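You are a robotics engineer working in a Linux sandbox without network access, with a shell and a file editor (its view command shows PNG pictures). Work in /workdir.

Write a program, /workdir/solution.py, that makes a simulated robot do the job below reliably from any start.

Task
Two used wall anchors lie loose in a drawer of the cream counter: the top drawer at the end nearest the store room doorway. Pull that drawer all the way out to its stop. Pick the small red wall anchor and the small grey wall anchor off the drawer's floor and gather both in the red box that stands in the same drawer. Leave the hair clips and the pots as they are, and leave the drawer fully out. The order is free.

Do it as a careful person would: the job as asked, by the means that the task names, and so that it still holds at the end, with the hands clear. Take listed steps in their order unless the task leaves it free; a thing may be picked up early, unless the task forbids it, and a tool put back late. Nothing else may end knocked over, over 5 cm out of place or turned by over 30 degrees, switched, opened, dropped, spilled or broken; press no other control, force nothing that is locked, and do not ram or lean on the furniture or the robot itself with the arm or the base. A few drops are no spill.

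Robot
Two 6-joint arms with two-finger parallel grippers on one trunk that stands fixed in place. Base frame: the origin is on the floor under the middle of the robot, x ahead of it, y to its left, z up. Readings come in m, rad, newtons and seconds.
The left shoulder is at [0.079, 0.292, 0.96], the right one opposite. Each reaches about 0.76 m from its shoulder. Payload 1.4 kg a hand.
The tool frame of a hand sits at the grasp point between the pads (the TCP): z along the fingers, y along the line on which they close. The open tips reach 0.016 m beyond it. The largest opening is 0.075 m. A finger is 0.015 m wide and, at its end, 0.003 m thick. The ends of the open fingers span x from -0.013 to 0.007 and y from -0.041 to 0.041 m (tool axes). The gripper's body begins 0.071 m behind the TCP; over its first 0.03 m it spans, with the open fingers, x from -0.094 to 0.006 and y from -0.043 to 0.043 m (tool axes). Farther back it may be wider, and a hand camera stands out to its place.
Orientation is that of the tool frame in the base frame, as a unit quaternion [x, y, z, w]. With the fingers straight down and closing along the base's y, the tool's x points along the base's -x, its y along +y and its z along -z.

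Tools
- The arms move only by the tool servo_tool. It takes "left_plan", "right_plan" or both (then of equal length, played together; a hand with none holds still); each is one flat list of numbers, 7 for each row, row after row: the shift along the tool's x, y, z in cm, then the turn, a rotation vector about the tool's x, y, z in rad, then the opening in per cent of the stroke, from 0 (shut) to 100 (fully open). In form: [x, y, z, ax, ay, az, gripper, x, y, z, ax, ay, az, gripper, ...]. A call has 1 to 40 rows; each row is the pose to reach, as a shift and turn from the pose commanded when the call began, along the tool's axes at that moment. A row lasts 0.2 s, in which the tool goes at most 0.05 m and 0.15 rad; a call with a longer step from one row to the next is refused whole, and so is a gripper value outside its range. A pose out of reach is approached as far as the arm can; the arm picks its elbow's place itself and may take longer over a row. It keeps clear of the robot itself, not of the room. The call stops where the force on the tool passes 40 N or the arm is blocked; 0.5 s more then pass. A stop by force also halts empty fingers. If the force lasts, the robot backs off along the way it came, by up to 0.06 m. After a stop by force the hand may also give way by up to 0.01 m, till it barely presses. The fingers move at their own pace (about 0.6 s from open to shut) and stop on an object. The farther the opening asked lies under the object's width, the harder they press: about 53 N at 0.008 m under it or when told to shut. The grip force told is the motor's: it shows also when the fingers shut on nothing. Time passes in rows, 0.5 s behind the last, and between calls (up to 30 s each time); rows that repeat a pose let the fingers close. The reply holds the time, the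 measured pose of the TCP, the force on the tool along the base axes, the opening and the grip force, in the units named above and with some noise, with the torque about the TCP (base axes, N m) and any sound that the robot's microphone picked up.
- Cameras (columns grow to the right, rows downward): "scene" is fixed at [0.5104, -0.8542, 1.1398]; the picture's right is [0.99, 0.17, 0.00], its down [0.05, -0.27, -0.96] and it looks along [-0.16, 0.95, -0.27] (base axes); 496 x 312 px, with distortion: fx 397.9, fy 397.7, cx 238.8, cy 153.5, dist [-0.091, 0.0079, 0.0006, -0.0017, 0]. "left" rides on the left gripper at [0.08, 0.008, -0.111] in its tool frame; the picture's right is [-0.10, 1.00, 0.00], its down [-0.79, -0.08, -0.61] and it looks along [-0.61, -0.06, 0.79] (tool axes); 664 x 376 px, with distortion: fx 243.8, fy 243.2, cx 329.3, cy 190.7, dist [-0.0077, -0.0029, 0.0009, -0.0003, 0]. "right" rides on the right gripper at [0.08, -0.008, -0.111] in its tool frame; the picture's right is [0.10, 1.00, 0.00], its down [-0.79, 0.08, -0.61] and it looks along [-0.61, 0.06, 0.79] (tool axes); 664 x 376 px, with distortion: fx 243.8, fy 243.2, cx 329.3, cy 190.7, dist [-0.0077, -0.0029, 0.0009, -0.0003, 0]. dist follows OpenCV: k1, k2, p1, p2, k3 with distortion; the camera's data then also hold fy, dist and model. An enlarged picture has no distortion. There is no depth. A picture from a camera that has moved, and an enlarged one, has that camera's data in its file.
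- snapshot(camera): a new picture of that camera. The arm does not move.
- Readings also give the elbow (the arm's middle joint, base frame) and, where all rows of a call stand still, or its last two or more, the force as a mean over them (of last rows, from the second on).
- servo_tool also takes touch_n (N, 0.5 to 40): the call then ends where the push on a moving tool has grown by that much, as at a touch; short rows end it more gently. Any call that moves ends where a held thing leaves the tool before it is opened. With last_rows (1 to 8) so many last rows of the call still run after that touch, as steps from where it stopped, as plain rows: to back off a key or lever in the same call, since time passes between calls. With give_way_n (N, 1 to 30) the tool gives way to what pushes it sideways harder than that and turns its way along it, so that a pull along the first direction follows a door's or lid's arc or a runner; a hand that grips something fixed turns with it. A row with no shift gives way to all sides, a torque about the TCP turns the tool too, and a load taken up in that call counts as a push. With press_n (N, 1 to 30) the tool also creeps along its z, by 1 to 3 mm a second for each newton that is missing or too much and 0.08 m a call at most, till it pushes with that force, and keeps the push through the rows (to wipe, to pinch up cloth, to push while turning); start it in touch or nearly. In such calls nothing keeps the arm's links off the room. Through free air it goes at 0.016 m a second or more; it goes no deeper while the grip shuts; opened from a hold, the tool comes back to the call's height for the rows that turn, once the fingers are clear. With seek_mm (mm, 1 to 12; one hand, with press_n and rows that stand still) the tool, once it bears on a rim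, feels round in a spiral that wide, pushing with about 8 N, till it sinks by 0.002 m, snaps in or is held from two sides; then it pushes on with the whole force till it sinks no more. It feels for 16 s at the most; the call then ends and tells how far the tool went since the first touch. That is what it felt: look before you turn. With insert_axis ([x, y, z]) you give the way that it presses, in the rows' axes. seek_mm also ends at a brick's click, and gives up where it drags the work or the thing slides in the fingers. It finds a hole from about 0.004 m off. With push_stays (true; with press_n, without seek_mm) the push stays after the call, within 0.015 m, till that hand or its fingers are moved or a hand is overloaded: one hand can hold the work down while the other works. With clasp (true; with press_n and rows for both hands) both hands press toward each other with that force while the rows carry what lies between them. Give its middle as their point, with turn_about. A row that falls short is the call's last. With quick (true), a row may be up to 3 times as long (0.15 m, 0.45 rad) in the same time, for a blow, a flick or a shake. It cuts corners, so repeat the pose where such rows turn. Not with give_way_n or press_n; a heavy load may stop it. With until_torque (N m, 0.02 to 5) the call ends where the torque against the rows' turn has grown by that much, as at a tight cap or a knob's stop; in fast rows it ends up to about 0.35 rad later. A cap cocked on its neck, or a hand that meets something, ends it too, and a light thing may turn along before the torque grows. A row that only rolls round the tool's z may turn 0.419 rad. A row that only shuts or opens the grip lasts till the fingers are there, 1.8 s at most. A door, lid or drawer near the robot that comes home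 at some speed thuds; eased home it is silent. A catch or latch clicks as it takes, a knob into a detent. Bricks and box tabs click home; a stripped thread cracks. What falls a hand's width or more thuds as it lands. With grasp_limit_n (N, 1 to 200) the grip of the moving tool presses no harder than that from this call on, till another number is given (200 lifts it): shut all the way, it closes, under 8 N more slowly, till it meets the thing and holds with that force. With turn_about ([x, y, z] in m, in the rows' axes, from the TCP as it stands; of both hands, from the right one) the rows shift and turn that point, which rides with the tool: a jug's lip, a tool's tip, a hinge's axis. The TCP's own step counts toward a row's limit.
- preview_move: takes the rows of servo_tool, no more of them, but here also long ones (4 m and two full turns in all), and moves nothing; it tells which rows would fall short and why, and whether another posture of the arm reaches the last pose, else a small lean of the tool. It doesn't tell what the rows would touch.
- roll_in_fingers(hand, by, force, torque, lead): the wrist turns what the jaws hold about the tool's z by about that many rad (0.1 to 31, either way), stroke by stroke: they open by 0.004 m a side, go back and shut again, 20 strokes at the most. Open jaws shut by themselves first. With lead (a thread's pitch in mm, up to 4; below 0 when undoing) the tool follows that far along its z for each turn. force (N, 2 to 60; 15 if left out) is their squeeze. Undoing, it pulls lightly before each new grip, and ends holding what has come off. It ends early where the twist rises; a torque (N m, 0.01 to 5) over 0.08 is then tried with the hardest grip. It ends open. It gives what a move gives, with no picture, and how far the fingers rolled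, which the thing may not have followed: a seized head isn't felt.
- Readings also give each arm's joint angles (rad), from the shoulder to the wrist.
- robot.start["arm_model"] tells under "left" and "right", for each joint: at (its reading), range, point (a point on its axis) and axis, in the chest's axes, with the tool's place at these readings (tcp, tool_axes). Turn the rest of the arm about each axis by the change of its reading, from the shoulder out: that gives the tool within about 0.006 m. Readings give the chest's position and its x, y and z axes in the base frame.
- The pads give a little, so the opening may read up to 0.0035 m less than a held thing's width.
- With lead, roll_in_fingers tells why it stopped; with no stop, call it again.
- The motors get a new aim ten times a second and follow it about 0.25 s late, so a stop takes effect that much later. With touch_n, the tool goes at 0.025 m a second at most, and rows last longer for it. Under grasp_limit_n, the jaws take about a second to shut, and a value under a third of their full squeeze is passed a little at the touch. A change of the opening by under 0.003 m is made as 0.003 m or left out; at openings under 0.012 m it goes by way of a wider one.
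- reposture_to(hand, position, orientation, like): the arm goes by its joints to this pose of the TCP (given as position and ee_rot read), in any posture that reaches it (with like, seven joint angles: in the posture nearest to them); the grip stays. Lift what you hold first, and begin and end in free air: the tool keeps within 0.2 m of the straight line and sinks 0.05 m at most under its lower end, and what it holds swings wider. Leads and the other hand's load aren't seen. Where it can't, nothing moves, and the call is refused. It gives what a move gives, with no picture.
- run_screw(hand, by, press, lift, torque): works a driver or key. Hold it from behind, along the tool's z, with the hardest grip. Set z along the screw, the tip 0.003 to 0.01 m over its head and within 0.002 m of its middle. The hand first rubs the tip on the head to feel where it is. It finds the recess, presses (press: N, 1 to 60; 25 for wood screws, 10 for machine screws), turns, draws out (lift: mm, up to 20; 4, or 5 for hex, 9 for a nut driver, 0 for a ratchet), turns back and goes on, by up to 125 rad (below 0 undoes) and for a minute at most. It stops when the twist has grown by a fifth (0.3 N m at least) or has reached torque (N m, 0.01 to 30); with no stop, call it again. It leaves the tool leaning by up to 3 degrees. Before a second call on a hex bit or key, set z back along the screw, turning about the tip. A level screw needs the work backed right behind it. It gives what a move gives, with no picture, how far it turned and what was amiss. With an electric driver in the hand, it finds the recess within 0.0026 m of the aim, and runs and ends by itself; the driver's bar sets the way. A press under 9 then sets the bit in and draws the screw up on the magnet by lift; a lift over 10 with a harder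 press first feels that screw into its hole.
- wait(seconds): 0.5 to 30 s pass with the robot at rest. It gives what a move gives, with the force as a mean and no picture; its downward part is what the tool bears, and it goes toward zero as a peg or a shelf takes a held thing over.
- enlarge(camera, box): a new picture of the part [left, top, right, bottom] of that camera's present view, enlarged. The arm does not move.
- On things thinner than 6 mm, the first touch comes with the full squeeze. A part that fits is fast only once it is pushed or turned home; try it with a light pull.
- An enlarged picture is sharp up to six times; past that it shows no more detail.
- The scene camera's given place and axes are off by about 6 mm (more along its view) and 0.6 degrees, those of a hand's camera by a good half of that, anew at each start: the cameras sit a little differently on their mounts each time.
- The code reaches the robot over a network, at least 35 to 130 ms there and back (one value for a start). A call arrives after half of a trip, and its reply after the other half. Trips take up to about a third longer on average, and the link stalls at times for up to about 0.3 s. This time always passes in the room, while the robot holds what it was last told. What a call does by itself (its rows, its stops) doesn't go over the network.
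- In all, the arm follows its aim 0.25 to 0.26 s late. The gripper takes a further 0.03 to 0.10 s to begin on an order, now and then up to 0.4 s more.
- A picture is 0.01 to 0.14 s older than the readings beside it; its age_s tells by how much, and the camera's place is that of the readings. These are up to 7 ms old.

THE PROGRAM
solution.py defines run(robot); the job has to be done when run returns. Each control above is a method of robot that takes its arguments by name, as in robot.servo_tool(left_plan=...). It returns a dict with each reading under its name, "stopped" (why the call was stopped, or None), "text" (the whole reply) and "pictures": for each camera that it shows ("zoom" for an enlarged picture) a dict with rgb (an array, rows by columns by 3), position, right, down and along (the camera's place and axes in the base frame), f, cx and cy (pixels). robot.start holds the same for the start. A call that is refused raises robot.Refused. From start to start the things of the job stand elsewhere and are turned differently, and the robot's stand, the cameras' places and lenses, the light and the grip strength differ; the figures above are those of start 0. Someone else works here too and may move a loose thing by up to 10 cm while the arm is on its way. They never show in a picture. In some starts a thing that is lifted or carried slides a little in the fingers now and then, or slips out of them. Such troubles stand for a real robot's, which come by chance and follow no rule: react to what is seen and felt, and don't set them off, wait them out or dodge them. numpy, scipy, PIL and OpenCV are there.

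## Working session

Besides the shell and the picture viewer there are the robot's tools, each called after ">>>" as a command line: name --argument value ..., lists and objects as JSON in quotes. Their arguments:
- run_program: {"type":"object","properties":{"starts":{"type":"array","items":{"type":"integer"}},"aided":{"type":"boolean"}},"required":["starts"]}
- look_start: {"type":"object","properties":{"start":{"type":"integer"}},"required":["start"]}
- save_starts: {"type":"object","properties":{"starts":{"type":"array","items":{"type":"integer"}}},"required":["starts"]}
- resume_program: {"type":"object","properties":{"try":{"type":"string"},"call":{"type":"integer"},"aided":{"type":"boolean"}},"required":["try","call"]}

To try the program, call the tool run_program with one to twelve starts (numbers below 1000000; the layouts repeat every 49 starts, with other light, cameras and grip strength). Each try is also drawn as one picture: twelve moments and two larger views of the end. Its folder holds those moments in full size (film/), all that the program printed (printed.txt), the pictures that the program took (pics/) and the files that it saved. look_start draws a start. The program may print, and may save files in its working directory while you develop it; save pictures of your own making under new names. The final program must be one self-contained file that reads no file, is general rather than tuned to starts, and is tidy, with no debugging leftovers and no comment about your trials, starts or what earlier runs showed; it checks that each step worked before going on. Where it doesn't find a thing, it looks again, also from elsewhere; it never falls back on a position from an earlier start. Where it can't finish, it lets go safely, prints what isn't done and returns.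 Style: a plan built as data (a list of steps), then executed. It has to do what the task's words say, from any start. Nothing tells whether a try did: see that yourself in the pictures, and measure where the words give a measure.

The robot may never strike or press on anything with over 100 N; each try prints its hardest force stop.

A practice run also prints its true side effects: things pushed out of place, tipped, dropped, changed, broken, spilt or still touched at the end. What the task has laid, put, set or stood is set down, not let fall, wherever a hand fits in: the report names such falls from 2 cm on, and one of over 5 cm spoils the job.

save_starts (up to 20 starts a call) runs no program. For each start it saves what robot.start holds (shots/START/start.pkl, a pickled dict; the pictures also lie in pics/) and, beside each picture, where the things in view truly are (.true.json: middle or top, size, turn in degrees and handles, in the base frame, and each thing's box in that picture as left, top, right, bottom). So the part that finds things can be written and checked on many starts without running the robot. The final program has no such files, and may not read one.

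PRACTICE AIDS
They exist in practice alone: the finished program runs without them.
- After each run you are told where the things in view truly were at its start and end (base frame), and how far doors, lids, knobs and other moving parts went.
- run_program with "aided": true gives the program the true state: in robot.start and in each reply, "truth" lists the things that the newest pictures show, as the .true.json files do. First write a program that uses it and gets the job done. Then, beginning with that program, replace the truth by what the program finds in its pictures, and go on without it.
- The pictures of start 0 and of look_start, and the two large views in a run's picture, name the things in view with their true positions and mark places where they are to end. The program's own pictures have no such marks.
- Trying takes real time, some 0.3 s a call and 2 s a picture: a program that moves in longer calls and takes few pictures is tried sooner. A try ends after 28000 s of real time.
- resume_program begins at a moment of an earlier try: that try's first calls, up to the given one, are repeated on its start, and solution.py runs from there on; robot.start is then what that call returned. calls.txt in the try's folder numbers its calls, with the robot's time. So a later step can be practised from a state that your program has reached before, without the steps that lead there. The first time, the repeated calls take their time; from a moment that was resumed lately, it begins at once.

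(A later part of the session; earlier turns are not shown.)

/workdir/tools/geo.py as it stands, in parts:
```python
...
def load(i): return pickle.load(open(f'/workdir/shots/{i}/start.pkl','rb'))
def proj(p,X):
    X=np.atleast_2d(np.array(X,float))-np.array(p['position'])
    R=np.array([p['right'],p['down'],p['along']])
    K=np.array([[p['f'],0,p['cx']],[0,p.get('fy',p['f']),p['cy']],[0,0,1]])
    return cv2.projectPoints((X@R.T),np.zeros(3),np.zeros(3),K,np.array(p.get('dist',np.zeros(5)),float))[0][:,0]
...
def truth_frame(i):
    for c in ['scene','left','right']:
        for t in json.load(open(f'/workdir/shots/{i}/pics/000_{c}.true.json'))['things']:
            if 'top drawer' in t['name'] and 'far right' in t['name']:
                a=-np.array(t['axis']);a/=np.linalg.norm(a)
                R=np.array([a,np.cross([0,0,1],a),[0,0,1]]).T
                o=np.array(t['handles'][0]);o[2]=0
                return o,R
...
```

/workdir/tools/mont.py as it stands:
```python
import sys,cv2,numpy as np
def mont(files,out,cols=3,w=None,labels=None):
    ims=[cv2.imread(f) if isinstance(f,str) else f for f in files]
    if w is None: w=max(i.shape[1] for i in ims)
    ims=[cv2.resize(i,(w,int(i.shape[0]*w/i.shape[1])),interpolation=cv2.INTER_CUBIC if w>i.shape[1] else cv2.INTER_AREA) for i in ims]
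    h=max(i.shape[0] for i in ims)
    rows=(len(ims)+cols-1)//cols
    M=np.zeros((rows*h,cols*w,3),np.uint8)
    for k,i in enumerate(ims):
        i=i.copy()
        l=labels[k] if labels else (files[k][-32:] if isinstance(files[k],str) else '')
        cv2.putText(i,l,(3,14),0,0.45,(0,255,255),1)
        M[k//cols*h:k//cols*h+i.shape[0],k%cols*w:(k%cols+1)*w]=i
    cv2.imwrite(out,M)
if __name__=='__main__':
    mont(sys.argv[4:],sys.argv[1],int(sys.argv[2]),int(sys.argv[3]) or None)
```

View /workdir/view/a.png

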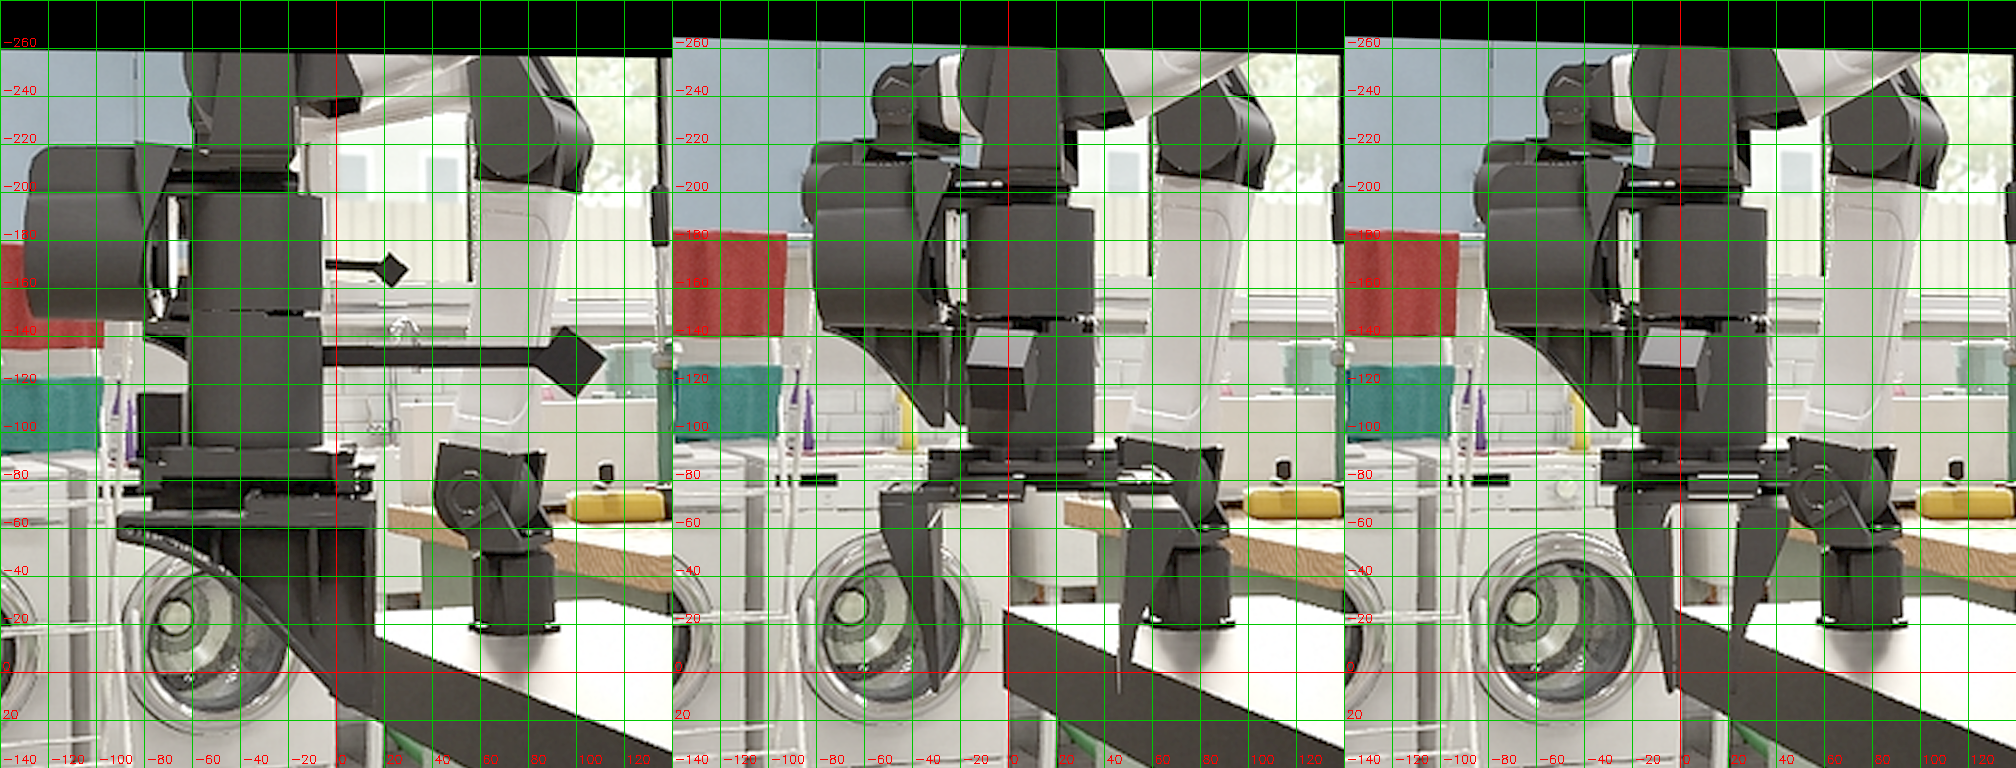

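```bash
cd /workdir; ls runs/006_start15/pics/*.png runs/005_start0/pics/*.png| tr '\n' ' '; sed -n '/^def run/,$p' runs/006_start15/solution.py; cat runs/006_start15/printed.txt | cut -c1-230
```

```text
runs/005_start0/pics/000_left.png runs/005_start0/pics/000_right.png runs/005_start0/pics/000_scene.png runs/005_start0/pics/004_scene.png runs/005_start0/pics/007_scene.png runs/005_start0/pics/009_scene.png runs/005_start0/pics/011_scene.png runs/005_start0/pics/016_scene.png runs/005_start0/pics/020_scene.png runs/005_start0/pics/022_left.png runs/005_start0/pics/023_scene.png runs/006_start15/pics/000_left.png runs/006_start15/pics/000_right.png runs/006_start15/pics/000_scene.png runs/006_start15/pics/003_left.png runs/006_start15/pics/004_right.png runs/006_start15/pics/008_left.png runs/006_start15/pics/010_left.png runs/006_start15/pics/012_left.png runs/006_start15/pics/014_left.png runs/006_start15/pics/022_left.png runs/006_start15/pics/024_scene.png runs/006_start15/pics/030_scene.png runs/006_start15/pics/032_left.png runs/006_start15/pics/034_left.png runs/006_start15/pics/037_left.png runs/006_start15/pics/038_zoom.png def run(robot):
    b=Bot(robot)
    T=[t for t in robot.start['truth'] if 'far right top drawer' in t['name']][0]
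    H=np.array(T['handles'][0]);a=-unit(T['axis']);up=UP;l=np.cross(up,a)
    for h,s in [('left',1),('right',-1)]:
        b.go(h,[([0.33,0.17*s,1.0],pitched(25))],tag='look',step=0.04)
    b.snap('left');b.snap('right')
    b.go('right',[([0.27,-0.36,1.02],pitched(10))],tag='park',step=0.04)
    sg=1 if a[1]>-0.3 else -1
    G=lambda t:frame(a*np.sin(np.radians(t))-up*np.cos(np.radians(t)),l*sg)
    t=45
    z=G(t)[:,2]
    b.go('left',[(H-0.14*z+0.1*up,G(t)),(H-0.12*z,G(t))],tag='pre12',grip=60)
    b.snap('left')
    b.go('left',[(H-0.04*z,G(t))],tag='pre4')
    b.snap('left')
    r=b.go('left',[(H,G(t))],tag='at',step=0.01,touch_n=15)
    b.snap('left')
    r=b.go('left',[(H,G(t))],tag='shut',grip=0)
    b.snap('left')
    d=min(0.33,(H[0]-0.27)/a[0])
    r=b.go('left',[(H-0.08*a,G(t)),(H-d*a,G(20))],tag='pull',step=0.015)
    p,R=b.pose('left')
    b.go('left',[(p,R)],tag='relax')
    b.go('left',[b.cmd['left']],grip=50,tag='open')
    d=(H-b.pose('left')[0])@a
    D=frame(-up+0.1*a,-a)
    b.go('left',[(b.cmd['left'][0]+0.14*up,None)],tag='up')
    b.go('left',[(H+(0.085-d)*a+0.14*up,D)],tag='over',grip=0)
    b.snap('left')
    b.go('left',[(H+(0.085-d)*a+0.05*up,frame(-up,-a))],tag='in',touch_n=15)
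    b.snap('scene')
    for dd in np.arange(d+0.04,0.45,0.03):
        r=b.go('left',[(H+(0.06-dd)*a+0.05*up,None)],tag='hook %.3f'%dd,step=0.012)
        if r['stopped']: break
    print(r['text'])
    b.snap('scene')
    b.go('left',[(H+(0.1-0.39)*a+0.05*up,None),(H+(0.1-0.39)*a+0.17*up,pitched(5,np.degrees(np.arctan2(a[1],a[0]))))],tag='back',grip=100)
    b.snap('left')
    for k,(dx,dy) in enumerate([(0.16,0.0),(0.26,0.0)]):
        p=H+(dx-0.39)*a+0.15*up+dy*l
        for t in range(0,40,5):
            R=pitched(t,np.degrees(np.arctan2(p[1]-0.3,p[0]-0.06))*0.5+0.5*np.degrees(np.arctan2(a[1],a[0])))
            if mg('left',p,R)>0.08: break
        b.go('left',[(p,R)],tag='view %d'%t,grip=100*k)
        b.snap('left')
    b.keep('zoom',robot.enlarge(camera='left',box=[166,0,498,188]))
1 look left t 1.4 cmd [0.33 0.17 1.  ] err mm [-1.  -1.8  0.3] deg [-0.1  0.6 -0. ] F [-1.2, -1.6, 0.8] w 0.075 0.0 q [0.501, -0.096, 0.0, 1.845, 1.012, 1.77, 0.463] None [] 2.2s
2 look right t 3.0 cmd [ 0.33 -0.17  1.  ] err mm [1.2 0.2 0.1] deg [0.2 0.3 0.2] F [2.3, 0.9, 2.7] w 0.075 0.1 q [0.492, -0.096, 0.0, 1.847, 1.005, 1.766, 0.452] None [] 2.4s
5 park right t 4.8 cmd [ 0.27 -0.36  1.02] err mm [-0.5  0.  -1.4] deg [-0.2  0.2 -0.4] F [-3.1, 0.7, -3.1] w 0.075 0.1 q [-0.258, -0.183, 0.0, 1.82, 1.339, 1.531, -0.25] None [] 2.8s
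6 pre12 left t 9.0 cmd [0.5601 0.     0.8559] err mm [ 0.5528 -1.4     7.9472] deg [-0.4 -0.7  0.4] F [-2.4, 0.8, 2.7] w 0.045 0.0 q [0.735, 0.927, 0.0, 1.203, 0.365, 2.072, -0.997] None [] 6.4s
8 pre4 left t 10.4 cmd [0.6167 0.     0.7993] err mm [ 1.1843 -1.6     6.2157] deg [-0.5 -0.8  0.4] F [-10.8, 7.9, 2.7] w 0.045 0.1 q [0.667, 1.232, 0.0, 0.853, 0.375, 2.03, -1.058] None [] 2.1s
10 at left t 12.6 cmd [0.645 0.    0.771] err mm [ 0.2 -1.   2.7] deg [-0.2 -0.4  0.4] F [-8.9, 5.7, 1.7] w 0.045 0.1 q [0.637, 1.518, 0.0, 0.396, 0.546, 2.011, -1.084] None [] 3.3s
12 shut left t 13.9 cmd [0.645 0.    0.771] err mm [ 5.9 -1.8  5.8] deg [-0.8 -2.   0.1] F [-4.7, 3.3, -0.2] w 0.009 58.5 q [0.634, 1.506, 0.0, 0.428, 0.492, 2.012, -1.098] None [] 3.1s
14 pull left t 19.2 cmd [0.315 0.    0.771] err mm [14.2 -5.2 -2.9] deg [-0.8 -2.9 -0.3] F [1.4, 1.9, 0.3] w 0.0089 59.4 q [1.038, 0.723, 0.0, 1.798, 0.398, 1.904, -0.572] None [] 15.4s
15 relax left t 19.9 cmd [ 0.3292 -0.0052  0.7681] err mm [ 1.6 -0.3  0.4] deg [-0.1 -0.4  0.1] F [-0.5, -1.3, -0.3] w 0.0089 59.0 q [1.037, 0.723, 0.0, 1.798, 0.391, 1.911, -0.574] None [] 2.6s
16 open left t 21.1 cmd [ 0.3292 -0.0052  0.7681] err mm [2.  0.  0.4] deg [-0.  -0.3  0.2] F [-0.3, 0.5, -0.1] w 0.0379 0.0 q [1.037, 0.723, 0.0, 1.798, 0.391, 1.909, -0.574] None [] 2.4s
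17 up left t 22.6 cmd [ 0.3292 -0.0052  0.9081] err mm [ 1.2  1.5 -6.5] deg [ 1.2  0.3 -0. ] F [1.5, 0.2, -2.3] w 0.0379 0.0 q [1.037, 0.496, 0.0, 1.576, 0.864, 1.909, -0.576] None [] 2.6s
18 over left t 26.0 cmd [0.4162 0.     0.911 ] err mm [0.4 0.5 3.4] deg [ 0.1 -0.8 -0.3] F [-6.0, 5.4, -2.5] w 0.0 45.3 q [0.667, 0.915, 0.0, 0.749, 1.389, 1.642, 0.658] None [] 5.4s
20 in left t 30.2 cmd [0.4162 0.     0.821 ] err mm [ 0.9 -1.5  6.3] deg [ 0.1 -1.   0.3] F [-4.6, 2.8, 0.6] w 0.0 45.6 q [0.648, 1.04, 0.0, 0.871, 1.218, 1.581, 0.653] None [] 6.9s
22 hook 0.354 left t 32.1 cmd [0.3512 0.     0.821 ] err mm [18.6  2.6 -6.1] deg [ 0.3 -3.7  0.6] F [7.4, -3.6, -0.9] w 0.0 45.3 q [0.716, 0.822, 0.0, 1.321, 0.955, 1.616, 0.724] None [] 4.3s
23 hook 0.384 left t 33.2 cmd [0.3212 0.     0.821 ] err mm [16.2  1.2 -5.2] deg [ 0.2 -2.9  0.3] F [8.7, -5.7, -1.0] w 0.0 45.1 q [0.763, 0.74, 0.0, 1.466, 0.902, 1.607, 0.766] None [] 3.5s
24 hook 0.414 left t 34.4 cmd [0.2912 0.     0.821 ] err mm [21.   0.5 -5.1] deg [-0.3 -3.6  0.3] F [8.2, -2.2, -1.3] w 0.0 44.6 q [0.806, 0.663, 0.0, 1.597, 0.834, 1.611, 0.81] None [] 3.6s
25 hook 0.444 left t 35.6 cmd [0.2612 0.     0.821 ] err mm [53.2 -1.7 -2.8] deg [-1.6 -9.6  1.5] F [10.6, 2.7, -0.1] w 0.0 44.6 q [0.833, 0.592, 0.0, 1.698, 0.719, 1.679, 0.852] None [] 3.3s
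clock: 35.6
left_position: [0.3144, -0.0017, 0.8182]
left_ee_rot: [-0.013, 0.996, -0.014, 0.084]
left_ft_force: [10.6, 2.7, -0.1]
left_wrist_torque: [-0.27, 0.56, -0.23]
left_grip_width: 0.0
left_grasp_force: 44.6
left_joint angles: [0.833, 0.592, 0.0, 1.698, 0.719, 1.679, 0.852]
left_elbow: [0.173, 0.1763, 1.179]
right_position: [0.2705, -0.3604, 1.0199]
right_ee_rot: [0.003, 0.996, -0.002, 0.087]
right_ft_force: [-1.1, 0.2, -1.1]
right_wrist_torque: [-0.02, 0.0, -0.06]
right_grip_width: 0.075
right_grasp_force: 0.1
right_joint angles: [-0.26, -0.182, 0.0, 1.817, 1.339, 1.531, -0.251]
right_elbow: [0.0331, -0.2929, 1.2199]
left joints allow a turn about the tool's z of: [3.142, -1.047]
chest position: [0.0003, -0.0, 0.96]
chest axes: [[1.0, 0.0, -0.0003], [0.0, 1.0, -0.0001], [0.0003, 0.0001, 1.0]]
27 back left t 37.8 cmd [0.355 0.    0.941] err mm [-0.2  2.  -7.2] deg [ 0.3  1.  -0.1] F [-3.3, 3.6, -3.6] w 0.0748 0.0 q [0.74, 0.688, 0.0, 1.072, 1.333, 1.621, 0.738] None [] 4.4s
29 view 10 left t 39.2 cmd [0.415 0.    0.921] err mm [-2.8  0.   3.8] deg [-0.3 -0.1  0.4] F [-9.9, 7.3, -2.9] w 0.0 45.1 q [0.695, 0.817, 0.0, 0.88, 1.276, 1.628, 0.344] None [] 2.6s
31 view 25 left t 40.7 cmd [0.515 0.    0.921] err mm [-2.9  0.2  3.9] deg [-0.1  0.4 -0.1] F [-5.0, 3.1, 0.1] w 0.075 0.1 q [0.6, 0.969, 0.0, 0.634, 1.126, 1.693, 0.283] None [] 2.3s
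```

```bash
cd /workdir; python3 tools/mont.py view/a.png 2 800 runs/006_start15/pics/{003_left,032_left,034_left,037_left,038_zoom}.png $(ls runs/006_start2/pics/*left.png | tail -2 | head -1); python3 - <<'E'
import pickle,glob
fs=sorted(glob.glob('/workdir/runs/006_start15/rep*.pkl'))
tag,r,c=pickle.load(open(fs[-2],'rb'))
for t in r['truth']: print(t)
E
```

```text
{'name': 'grooming counter far right top drawer', 'centre': [0.469, 0.0, 0.729], 'handles': [[0.255, 0.0, 0.771]], 'moves': 'slides', 'axis': [-1.0, 0.0, 0.0], 'now': 0.39, 'shut_open': [0.0, 0.39]}
{'name': 'wall anchor', 'centre': [0.532, -0.128, 0.7], 'size': [0.038, 0.008, 0.009], 'yaw': -68.0, 'tilt': 30, 'foot_top_z': [0.695, 0.706]}
{'name': 'spent battery box', 'centre': [0.391, -0.126, 0.719], 'size': [0.1, 0.08, 0.045], 'yaw': -160.0, 'tilt': 0, 'foot_top_z': [0.696, 0.741]}
{'name': 'wall anchor', 'centre': [0.582, -0.19, 0.7], 'size': [0.038, 0.008, 0.009], 'yaw': -75.0, 'tilt': 30, 'foot_top_z': [0.695, 0.706]}
{'name': 'hair clip', 'centre': [0.525, -0.008, 0.699], 'size': [0.057, 0.012, 0.005], 'yaw': -90.0, 'tilt': 0, 'foot_top_z': [0.696, 0.701]}
{'name': 'hair clip', 'centre': [0.493, -0.01, 0.699], 'size': [0.057, 0.012, 0.005], 'yaw': -85.0, 'tilt': 0, 'foot_top_z': [0.696, 0.701]}
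{'name': 'hair clip', 'centre': [0.525, 0.067, 0.699], 'size': [0.057, 0.012, 0.005], 'yaw': -89.0, 'tilt': 0, 'foot_top_z': [0.696, 0.701]}
{'name': 'hair clip', 'centre': [0.494, 0.069, 0.699], 'size': [0.057, 0.012, 0.005], 'yaw': -92.0, 'tilt': 0, 'foot_top_z': [0.696, 0.701]}
{'name': 'hair wax pot', 'centre': [0.66, -0.01, 0.716], 'size': [0.072, 0.072, 0.04], 'yaw': -180.0, 'tilt': 0, 'foot_top_z': [0.696, 0.736]}
{'name': 'hair wax pot', 'centre': [0.66, -0.11, 0.716], 'size': [0.072, 0.072, 0.04], 'yaw': -180.0, 'tilt': 0, 'foot_top_z': [0.696, 0.736]}
{'name': 'hair brush', 'centre': [0.76, 0.212, 0.895], 'size': [0.195, 0.062, 0.03], 'yaw': -88.0, 'tilt': 0, 'foot_top_z': [0.88, 0.91]}
{'name': 'electric toothbrush', 'centre': [0.84, -0.1, 0.988], 'size': [0.03, 0.03, 0.215], 'yaw': -90.0, 'tilt': 0, 'foot_top_z': [0.88, 1.095]}
{'name': 'toothbrush charger', 'centre': [0.94, 0.0, 0.901], 'size': [0.091, 0.091, 0.041], 'yaw': -90.0, 'tilt': 0, 'foot_top_z': [0.88, 0.921]}
{'name': 'electric toothbrush', 'centre': [0.94, 0.0, 1.003], 'size': [0.03, 0.03, 0.215], 'yaw': -90.0, 'tilt': 0, 'foot_top_z': [0.895, 1.11]}
```

View /workdir/view/a.png

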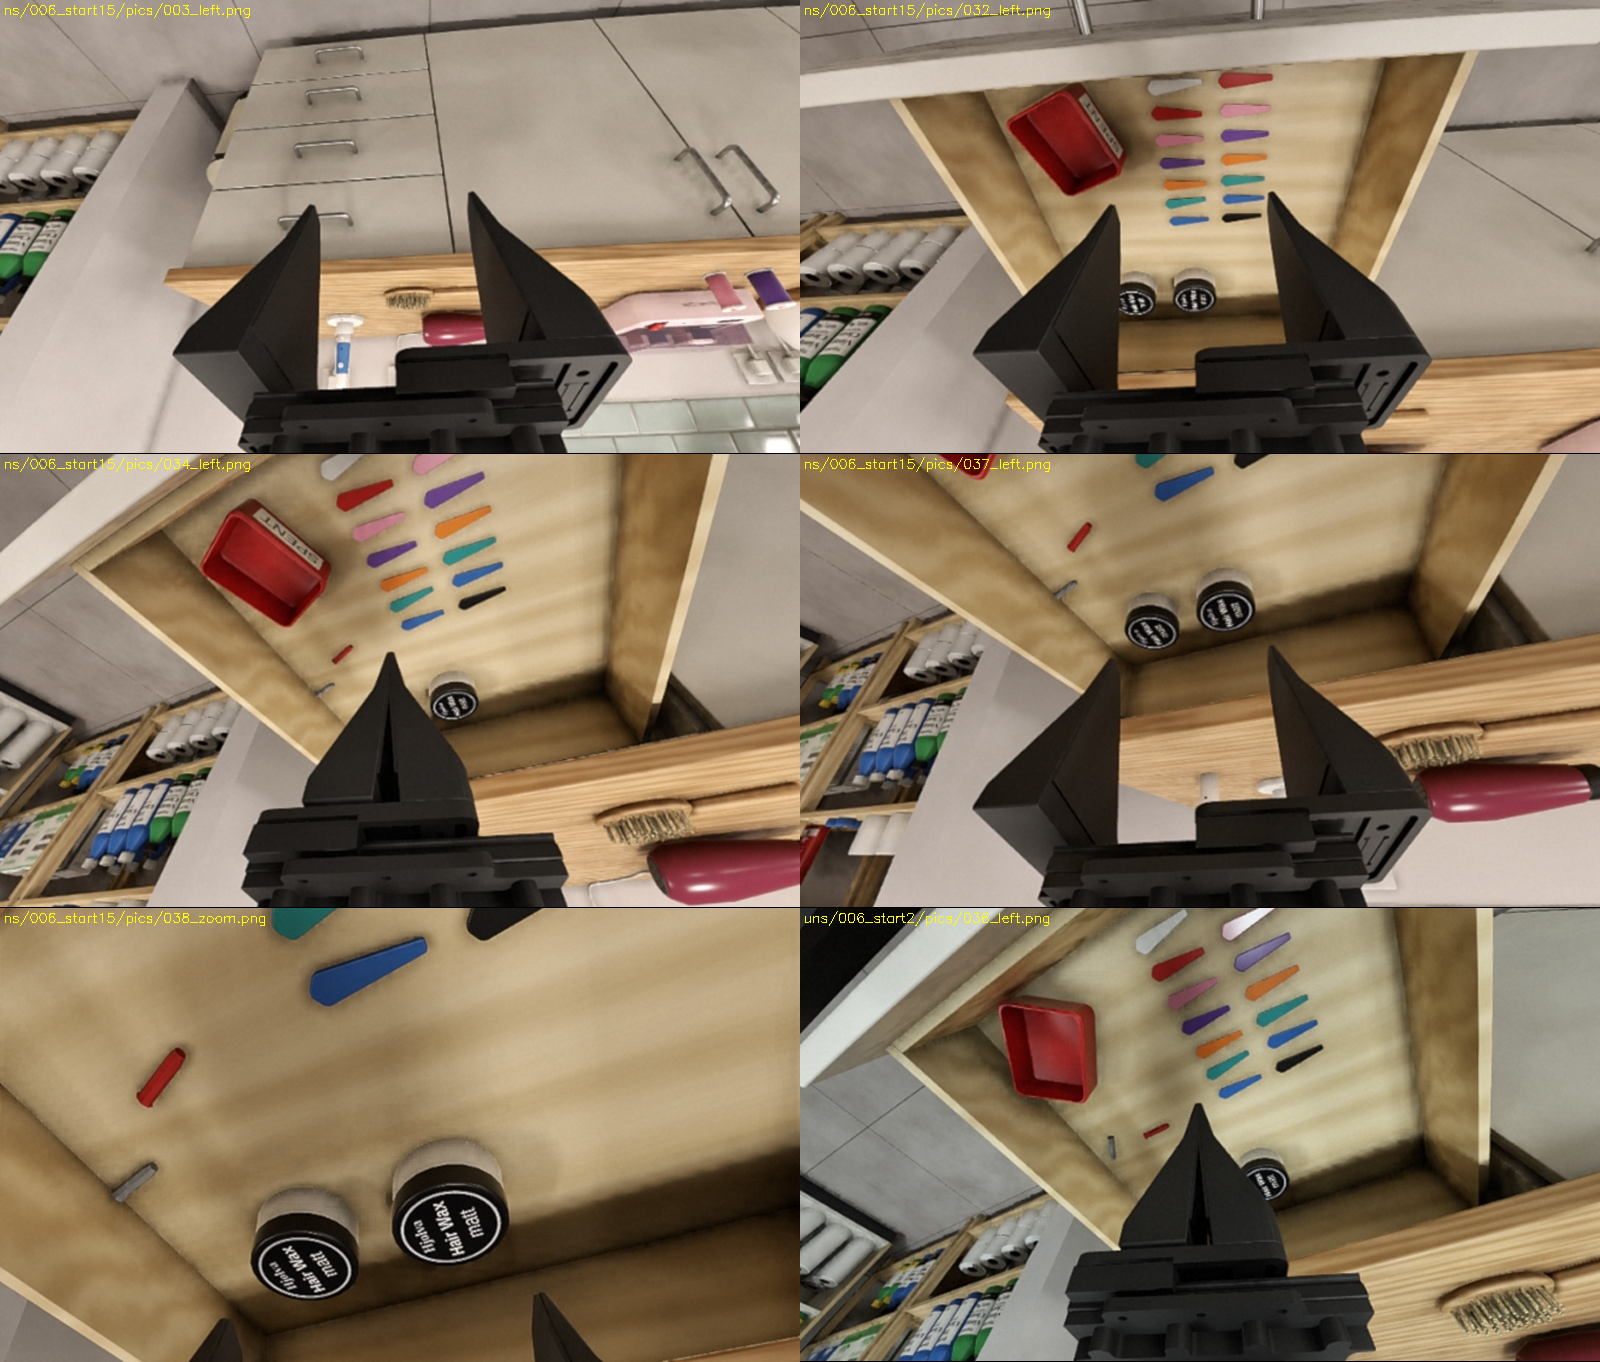

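```bash
cd /workdir; python3 - <<'E'
import sys;sys.path.insert(0,'tools')
from geo import *
from scipy.spatial.transform import Rotation as Rot
np.set_printoptions(precision=4,suppress=True,linewidth=200)
s=load(0);print({k:v for k,v in s['pictures']['left'].items() if k!='rgb'});print([k for k in s]);print(s['left_position'],s['left_ee_rot'])
for i in [0,1,2,3,53]:
    s=load(i)
    for h in('left','right'):
        p=s['pictures'][h];R=Rot.from_quat(s[h+'_ee_rot']).as_matrix()
        print(i,h,R.T@(p['position']-np.array(s[h+'_position'])),R.T@p['along'],R.T@p['right'],p['f'],p['cx'],p['cy'],p['rgb'].shape)
import collections
acc=collections.defaultdict(list)
for i in range(49):
    o,A=truth_frame(i)
    for c in ['scene','left','right']:
        for t in json.load(open(f'shots/{i}/pics/000_{c}.true.json'))['things']:
            if 'centre' in t and 'size' in t:
                X=A.T@(np.array(t['centre'])-o)
                if -0.7<X[0]<0.4 and -0.7<X[1]<0.9: acc[(t['name'],tuple(X.round(2)),tuple(t['size']))].append(i)
for k,v in sorted(acc.items()): print(k[0],np.array(k[1]),k[2],len(set(v)))
E
tail -5 runs/006_start4/printed.txt | cut -c1-200
```

```text
{'position': array([0.2814, 0.1688, 1.0484]), 'right': array([0.1006, 0.9949, 0.0034]), 'down': array([ 0.7838, -0.0813,  0.6157]), 'along': array([ 0.6129, -0.0592, -0.788 ]), 'f': 243.8, 'cx': 329.3, 'cy': 190.7, 'fy': 243.2, 'dist': array([-0.0077, -0.0029,  0.0009, -0.0003,  0.    ]), 'model': 'radial', 'age_s': 0.1}
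['stopped', 'text', 'clock', 'left_position', 'left_ee_rot', 'left_ft_force', 'left_wrist_torque', 'left_grip_width', 'left_grasp_force', 'left_joint angles', 'left_elbow', 'right_position', 'right_ee_rot', 'right_ft_force', 'right_wrist_torque', 'right_grip_width', 'right_grasp_force', 'right_joint angles', 'right_elbow', 'chest position', 'chest axes', 'pictures', 'arm_model']
[0.3614, 0.1605, 0.9379] [0.001, 1.0, 0.002, 0.003]
0 left [ 0.0794  0.0086 -0.1109] [-0.6083 -0.0611  0.7914] [-0.0986  0.9951  0.0012] 243.8 329.3 190.7 (376, 664, 3)
0 right [ 0.0804 -0.0087 -0.1118] [-0.6079  0.0592  0.7918] [ 0.0955  0.9954 -0.0011] 243.8 329.3 190.7 (376, 664, 3)
1 left [ 0.081   0.0074 -0.111 ] [-0.6094 -0.0587  0.7908] [-0.0952  0.9954  0.0004] 243.8 329.3 190.7 (376, 664, 3)
1 right [ 0.0802 -0.0078 -0.1114] [-0.6093  0.0617  0.7905] [ 0.0983  0.9952 -0.0019] 243.8 329.3 190.7 (376, 664, 3)
2 left [ 0.0815  0.0083 -0.1111] [-0.6089 -0.0596  0.7909] [-0.0987  0.9951 -0.001 ] 243.8 329.3 190.7 (376, 664, 3)
2 right [ 0.08   -0.0076 -0.1118] [-0.6089  0.0598  0.791 ] [ 0.0963  0.9953 -0.0011] 243.8 329.3 190.7 (376, 664, 3)
3 left [ 0.0796  0.0073 -0.1114] [-0.6092 -0.0583  0.7909] [-0.0959  0.9953 -0.0007] 243.8 329.3 190.7 (376, 664, 3)
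3 right [ 0.0805 -0.0081 -0.1115] [-0.608   0.0603  0.7915] [0.099  0.9951 0.0004] 243.8 329.3 190.7 (376, 664, 3)
53 left [ 0.0809  0.0068 -0.1113] [-0.6101 -0.0592  0.7901] [-0.0975  0.9952 -0.0007] 243.8 329.3 190.7 (376, 664, 3)
53 right [ 0.0807 -0.0076 -0.1117] [-0.61    0.058   0.7902] [0.0972 0.9953 0.002 ] 243.8 329.3 190.7 (376, 664, 3)
electric toothbrush [ 0.19 -0.1   0.99] (0.03, 0.03, 0.215) 7
electric toothbrush [ 0.2  -0.1   0.99] (0.03, 0.03, 0.215) 5
hair brush [0.11 0.21 0.9 ] (0.195, 0.062, 0.03) 1
hair brush [0.12 0.21 0.9 ] (0.195, 0.062, 0.03) 29
hair dryer [0.34 0.29 0.92] (0.195, 0.188, 0.076) 1
hair roller [0.1  0.8  0.91] (0.038, 0.038, 0.065) 1
hair roller [0.11 0.72 0.91] (0.032, 0.032, 0.065) 1
heated roller set [0.27 0.74 0.91] (0.24, 0.165, 0.064) 1
chest position: [-0.0001, 0.0001, 0.9599]
chest axes: [[1.0, 0.0, 0.0002], [0.0, 1.0, -0.0002], [-0.0002, 0.0002, 1.0]]
27 back left t 37.7 cmd [ 0.3219 -0.0321  0.941 ] err mm [  0.961   4.061 -15.7  ] deg [ 0.4 -0.6  0.7] F [-2.2, 2.5, -2.0] w 0.0749 0.1 q [0.831, 0.586, 0.0, 1.267, 1.292, 1.67, 1.628] None [] 6.6s
29 view 0 left t 39.9 cmd [0.3644 0.0104 0.921 ] err mm [-0.8654  1.6346 -8.3   ] deg [-0.3 -1.1 -0.3] F [-5.8, 3.5, -1.3] w 0.0 38.5 q [0.695, 0.723, 0.0, 1.105, 1.297, 1.58, 0.703] None [] 5.7s
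31 view 0 left t 41.4 cmd [0.4351 0.0811 0.921 ] err mm [ 0.3239  2.0239 -8.2   ] deg [-0.4 -0.7 -0. ] F [-8.0, 4.0, -1.3] w 0.0749 0.0 q [0.468, 0.824, 0.0, 0.93, 1.372, 1.571, 0.595] None [] 3.9s
```

```bash
cd /workdir; cat > tools/t6.py <<'E'
import sys;sys.path.insert(0,'tools')
from geo import *
from mont import mont
from scipy.spatial.transform import Rotation as Rot
np.set_printoptions(precision=4,suppress=True,linewidth=200)
def apex(rgb,u,r=22):
    k=4
    g=rgb.max(2).astype(np.float32)
    x0,y0=int(u[0])-r,int(u[1])-r
    win=cv2.resize(g[y0:y0+2*r+20,x0:x0+2*r],None,fx=k,fy=k,interpolation=cv2.INTER_CUBIC)
    dark=np.percentile(win[-20*k:],15);light=np.median(win[:r*k])
    n,l=cv2.connectedComponents((win<dark+0.45*(light-dark)).astype(np.uint8))
    c=np.bincount(l[-10*k:].ravel(),minlength=2);c[0]=0
    ys,xs=np.nonzero(l==c.argmax())
    top=ys<ys.min()+3*k
    return np.array([x0+(xs[top].mean()+0.5)/k-0.5,y0+ys.min()/k-0.5]),dark,light,np.ptp(xs[top])/k
res={'left':[],'right':[]};ims=[];M={'left':[],'right':[]}
for i in range(49):
    s=load(i)
    for h in res:
        p=s['pictures'][h];R=Rot.from_quat(s[h+'_ee_rot']).as_matrix()
        M[h].append(np.r_[R.T@(p['position']-np.array(s[h+'_position'])),R.T@p['right'],R.T@p['down'],R.T@p['along']])
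        row=[]
        for sg in(-1,1):
            u=proj(p,s[h+'_position']+R@[0.004,sg*0.039,0.016])[0]
            a,d,l,w=apex(p['rgb'],u);row+=[*a,*(a-u),d,l,w]
            if i<12:
                x,y=int(u[0])-22,int(u[1])-22
                im=cv2.resize(p['rgb'][y:y+60,x:x+44,::-1],None,fx=4,fy=4,interpolation=cv2.INTER_CUBIC)
                cv2.circle(im,tuple(((a-[x,y]+0.5)*4).astype(int)),2,(0,0,255),-1);ims.append(im)
        res[h].append(row)
for h in res:
    A=np.array(res[h]);print(h,np.median(A,0),A.mean(0),A.std(0),A[:,[6,13]].max(0),sep='\n');m=np.mean(M[h],0);print(m)
    print('sep',(A[:,7]-A[:,0]).mean(),(A[:,7]-A[:,0]).std(),(A[:,8]-A[:,1]).mean(),(A[:,8]-A[:,1]).std())
mont(ims,'view/a.png',12,labels=['']*len(ims))
E
python3 tools/t6.py
```

```text
left
[263.2428 165.      -2.8847  -2.5639  38.4495 155.0639   6.75   392.9042 152.      -1.7049  -3.8636  35.1764 171.3284   6.5   ]
[262.4162 164.7143  -3.0725  -2.7148  39.9262 156.0667   7.5051 391.8451 149.6939  -1.896   -6.9762  36.179  175.4728   5.9031]
[ 4.6906  3.759   4.7427  3.857   9.1422 13.2158  2.3389  6.4987  7.9646  6.5493  8.1083  6.814  16.4112  2.5035]
[17.5 16. ]
[ 0.0802  0.0079 -0.1112 -0.0973  0.9952  0.0003 -0.7869 -0.0768 -0.6123 -0.6093 -0.0598  0.7907]
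sep 129.42884199439396 7.071484972208316 -15.020408163265307 8.177376196926236
right
[266.8725 151.       1.7413  -5.7718  34.3554 120.4975   6.75   394.1986 165.75     0.7218  -1.8965  28.6697 158.6458   6.75  ]
[265.8266 149.6939   0.6215  -7.1987  38.6523 127.1821  15.7092 394.0686 165.9235   1.0646  -1.692   29.0969 162.7662   7.8367]
[10.0304  7.0864  9.9861  7.2511 11.7681 29.3528 14.8947  4.3384  3.6583  4.4721  3.8995  5.7547 19.7278  4.4126]
[43.75 26.25]
[ 0.0805 -0.008  -0.1116  0.0971  0.9953 -0.0001 -0.787   0.0767 -0.6122 -0.6093  0.0595  0.7908]
sep 128.24206659413804 10.671556772050133 16.229591836734695 6.446173666249115
```

View /workdir/view/a.png

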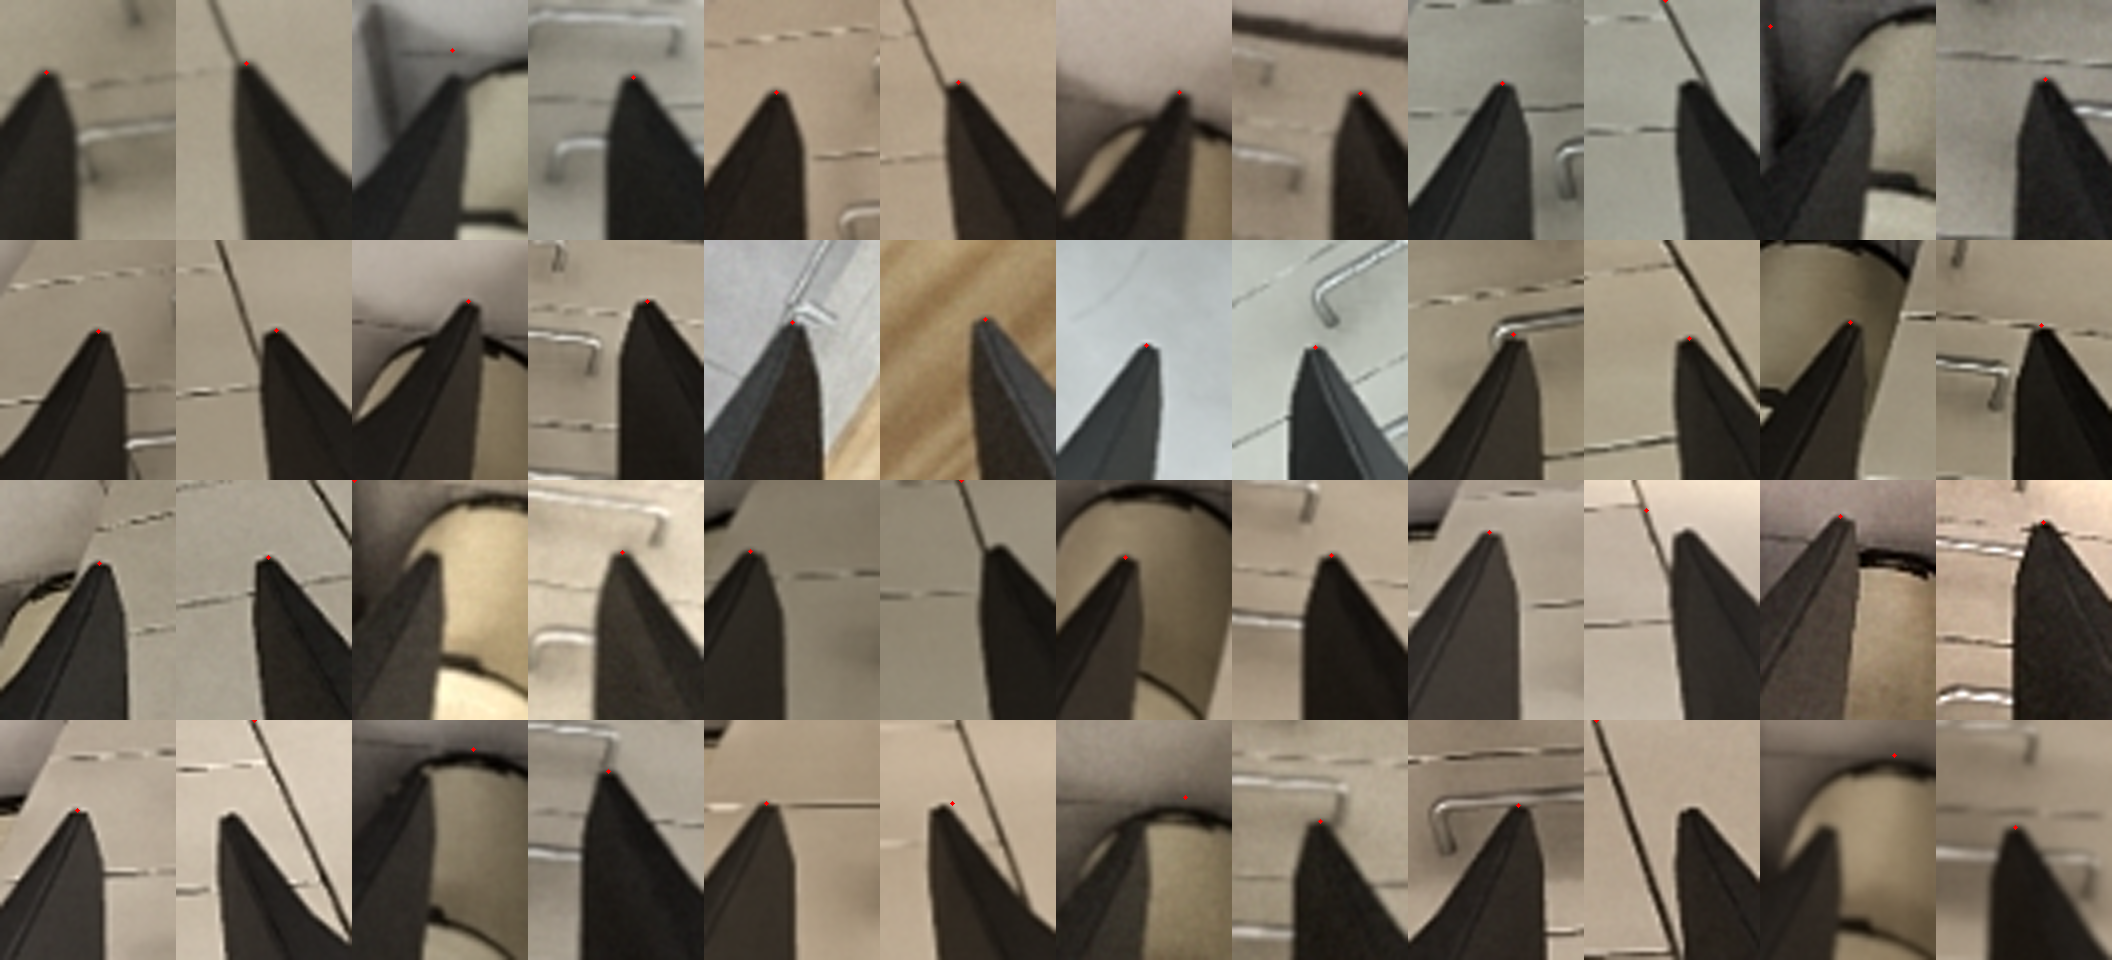

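```bash
cd /workdir; cat > tools/t7.py <<'E'
import sys;sys.path.insert(0,'tools')
from geo import *
from mont import mont
from scipy.spatial.transform import Rotation as Rot
from scipy.ndimage import map_coordinates
from scipy.optimize import minimize
np.set_printoptions(precision=4,suppress=True,linewidth=200)
def mount(h):
    s=1 if h=='left' else -1
    R=np.array([[-0.0972*s,0.9952,0.0002],[-0.787,-0.0768*s,-0.6122],[-0.6093,-0.0597*s,0.7907]]).T
    return np.array([0.0803,0.008*s,-0.1114]),Rot.from_matrix(R).as_matrix()
# mean silhouettes after aligning by the 2-D shift of the tip region
S={}
for h in('left','right'):
    G=[]
    for i in range(49):
        p=load(i)['pictures'][h];K=np.array([[p['f'],0,p['cx']],[0,p['fy'],p['cy']],[0,0,1]])
        g=cv2.undistort(p['rgb'],K,p['dist']).max(2).astype(np.float32)
        G.append(np.clip((g-55)/50,0,1))
    G=np.array(G);ref=np.median(G,0)
    for it in range(3):
        A=[];sh=[]
        for g in G:
            T=ref[135:230,215:440];r=cv2.matchTemplate(g[135-16:230+16,215-16:440+16],T,cv2.TM_SQDIFF)
            y,x=np.unravel_index(r.argmin(),r.shape);W=np.float32([[1,0,x-16],[0,1,y-16]])
            m=np.zeros(g.shape,np.uint8);m[135:260,190:470]=1
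            try: W=cv2.findTransformECC(ref,g,W,cv2.MOTION_AFFINE,(3,50,1e-5),m,3)[1]
            except cv2.error: pass
            sh.append(W)
        Wm=np.linalg.inv(np.r_[np.mean(sh,0),[[0,0,1]]])
        ref=np.median([cv2.warpAffine(g,W@Wm,g.shape[::-1],flags=cv2.INTER_LINEAR|cv2.WARP_INVERSE_MAP) for g,W in zip(G,sh)],0).astype(np.float32)
    S[h]=ref
ims=[]
for h in S:
    c,R=mount(h)
    def pr(X):
        P=(X-c)@R;return (P[...,:2]/P[...,2:]*[243.8,243.2]+[329.3,190.7]).astype(np.float32)
    for sg in(-1,1):
        k=8000
        x=np.arange(-0.07,0.02,1/k);z=np.arange(-0.06,0.025,1/k);X,Z=np.meshgrid(x,z)
        a=cv2.remap(S[h],pr(np.dstack([X,0*X+sg*0.0375,Z])),None,cv2.INTER_LINEAR)
        print(h,sg,'back x at z',[(zz,round(1000*x[np.argmax(a[int((zz/1000+0.06)*k)]<0.5)],1)) for zz in(17,16,15,14,12,10,8,5,0,-10,-20,-30)])
        y=np.arange(0.03,0.08,1/k);Y,Z=np.meshgrid(y,z)
        b=cv2.remap(S[h],pr(np.dstack([0*Y+0.007,sg*Y,Z])),None,cv2.INTER_LINEAR)
        print(h,sg,'thick at z',[(zz,round(1000*y[::-1][np.argmax(b[int((zz/1000+0.06)*k)][::-1]<0.5)]-37.5,1)) for zz in(17,16,15,14,12,10,5,0,-10,-20,-30,-40,-50)])
    ims.append(cv2.cvtColor((S[h]*255).astype(np.uint8),cv2.COLOR_GRAY2BGR))
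mont(ims,'view/a.png',2,w=900)
E
python3 tools/t7.py | sed 's/np.float64//g'
```

```text
left -1 back x at z [(17, (-70.0)), (16, (-70.0)), (15, (-70.0)), (14, (-70.0)), (12, (-2.7)), (10, (-5.0)), (8, (-6.6)), (5, (-9.4)), (0, (-13.7)), (-10, (-21.0)), (-20, (-27.9)), (-30, (-34.9))]
left -1 thick at z [(17, (42.4)), (16, (42.4)), (15, (42.4)), (14, (42.4)), (12, (3.4)), (10, (3.6)), (5, (4.5)), (0, (5.4)), (-10, (7.1)), (-20, (10.8)), (-30, (14.9)), (-40, (19.3)), (-50, (23.4))]
left 1 back x at z [(17, (-70.0)), (16, (-70.0)), (15, (-4.6)), (14, (-6.4)), (12, (-7.6)), (10, (-9.9)), (8, (-11.2)), (5, (-14.1)), (0, (-17.9)), (-10, (-23.7)), (-20, (-70.0)), (-30, (-70.0))]
left 1 thick at z [(17, (42.4)), (16, (42.4)), (15, (42.4)), (14, (42.4)), (12, (2.1)), (10, (2.5)), (5, (3.4)), (0, (4.4)), (-10, (6.3)), (-20, (9.8)), (-30, (13.9)), (-40, (18.1)), (-50, (22.0))]
right -1 back x at z [(17, (-70.0)), (16, (-70.0)), (15, (-70.0)), (14, (-70.0)), (12, (4.0)), (10, (-4.1)), (8, (-5.9)), (5, (-8.6)), (0, (-13.2)), (-10, (-19.5)), (-20, (-70.0)), (-30, (-70.0))]
right -1 thick at z [(17, (42.4)), (16, (42.4)), (15, (42.4)), (14, (42.4)), (12, (3.1)), (10, (3.8)), (5, (9.3)), (0, (9.3)), (-10, (7.3)), (-20, (10.3)), (-30, (14.0)), (-40, (18.1)), (-50, (22.0))]
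right 1 back x at z [(17, (-70.0)), (16, (-70.0)), (15, (-70.0)), (14, (-5.4)), (12, (-7.1)), (10, (-9.0)), (8, (-10.6)), (5, (-13.2)), (0, (-17.5)), (-10, (-24.4)), (-20, (-31.0)), (-30, (-37.7))]
right 1 thick at z [(17, (42.4)), (16, (42.4)), (15, (42.4)), (14, (42.4)), (12, (1.6)), (10, (2.1)), (5, (3.0)), (0, (3.9)), (-10, (5.8)), (-20, (9.0)), (-30, (13.3)), (-40, (17.5)), (-50, (21.8))]
```

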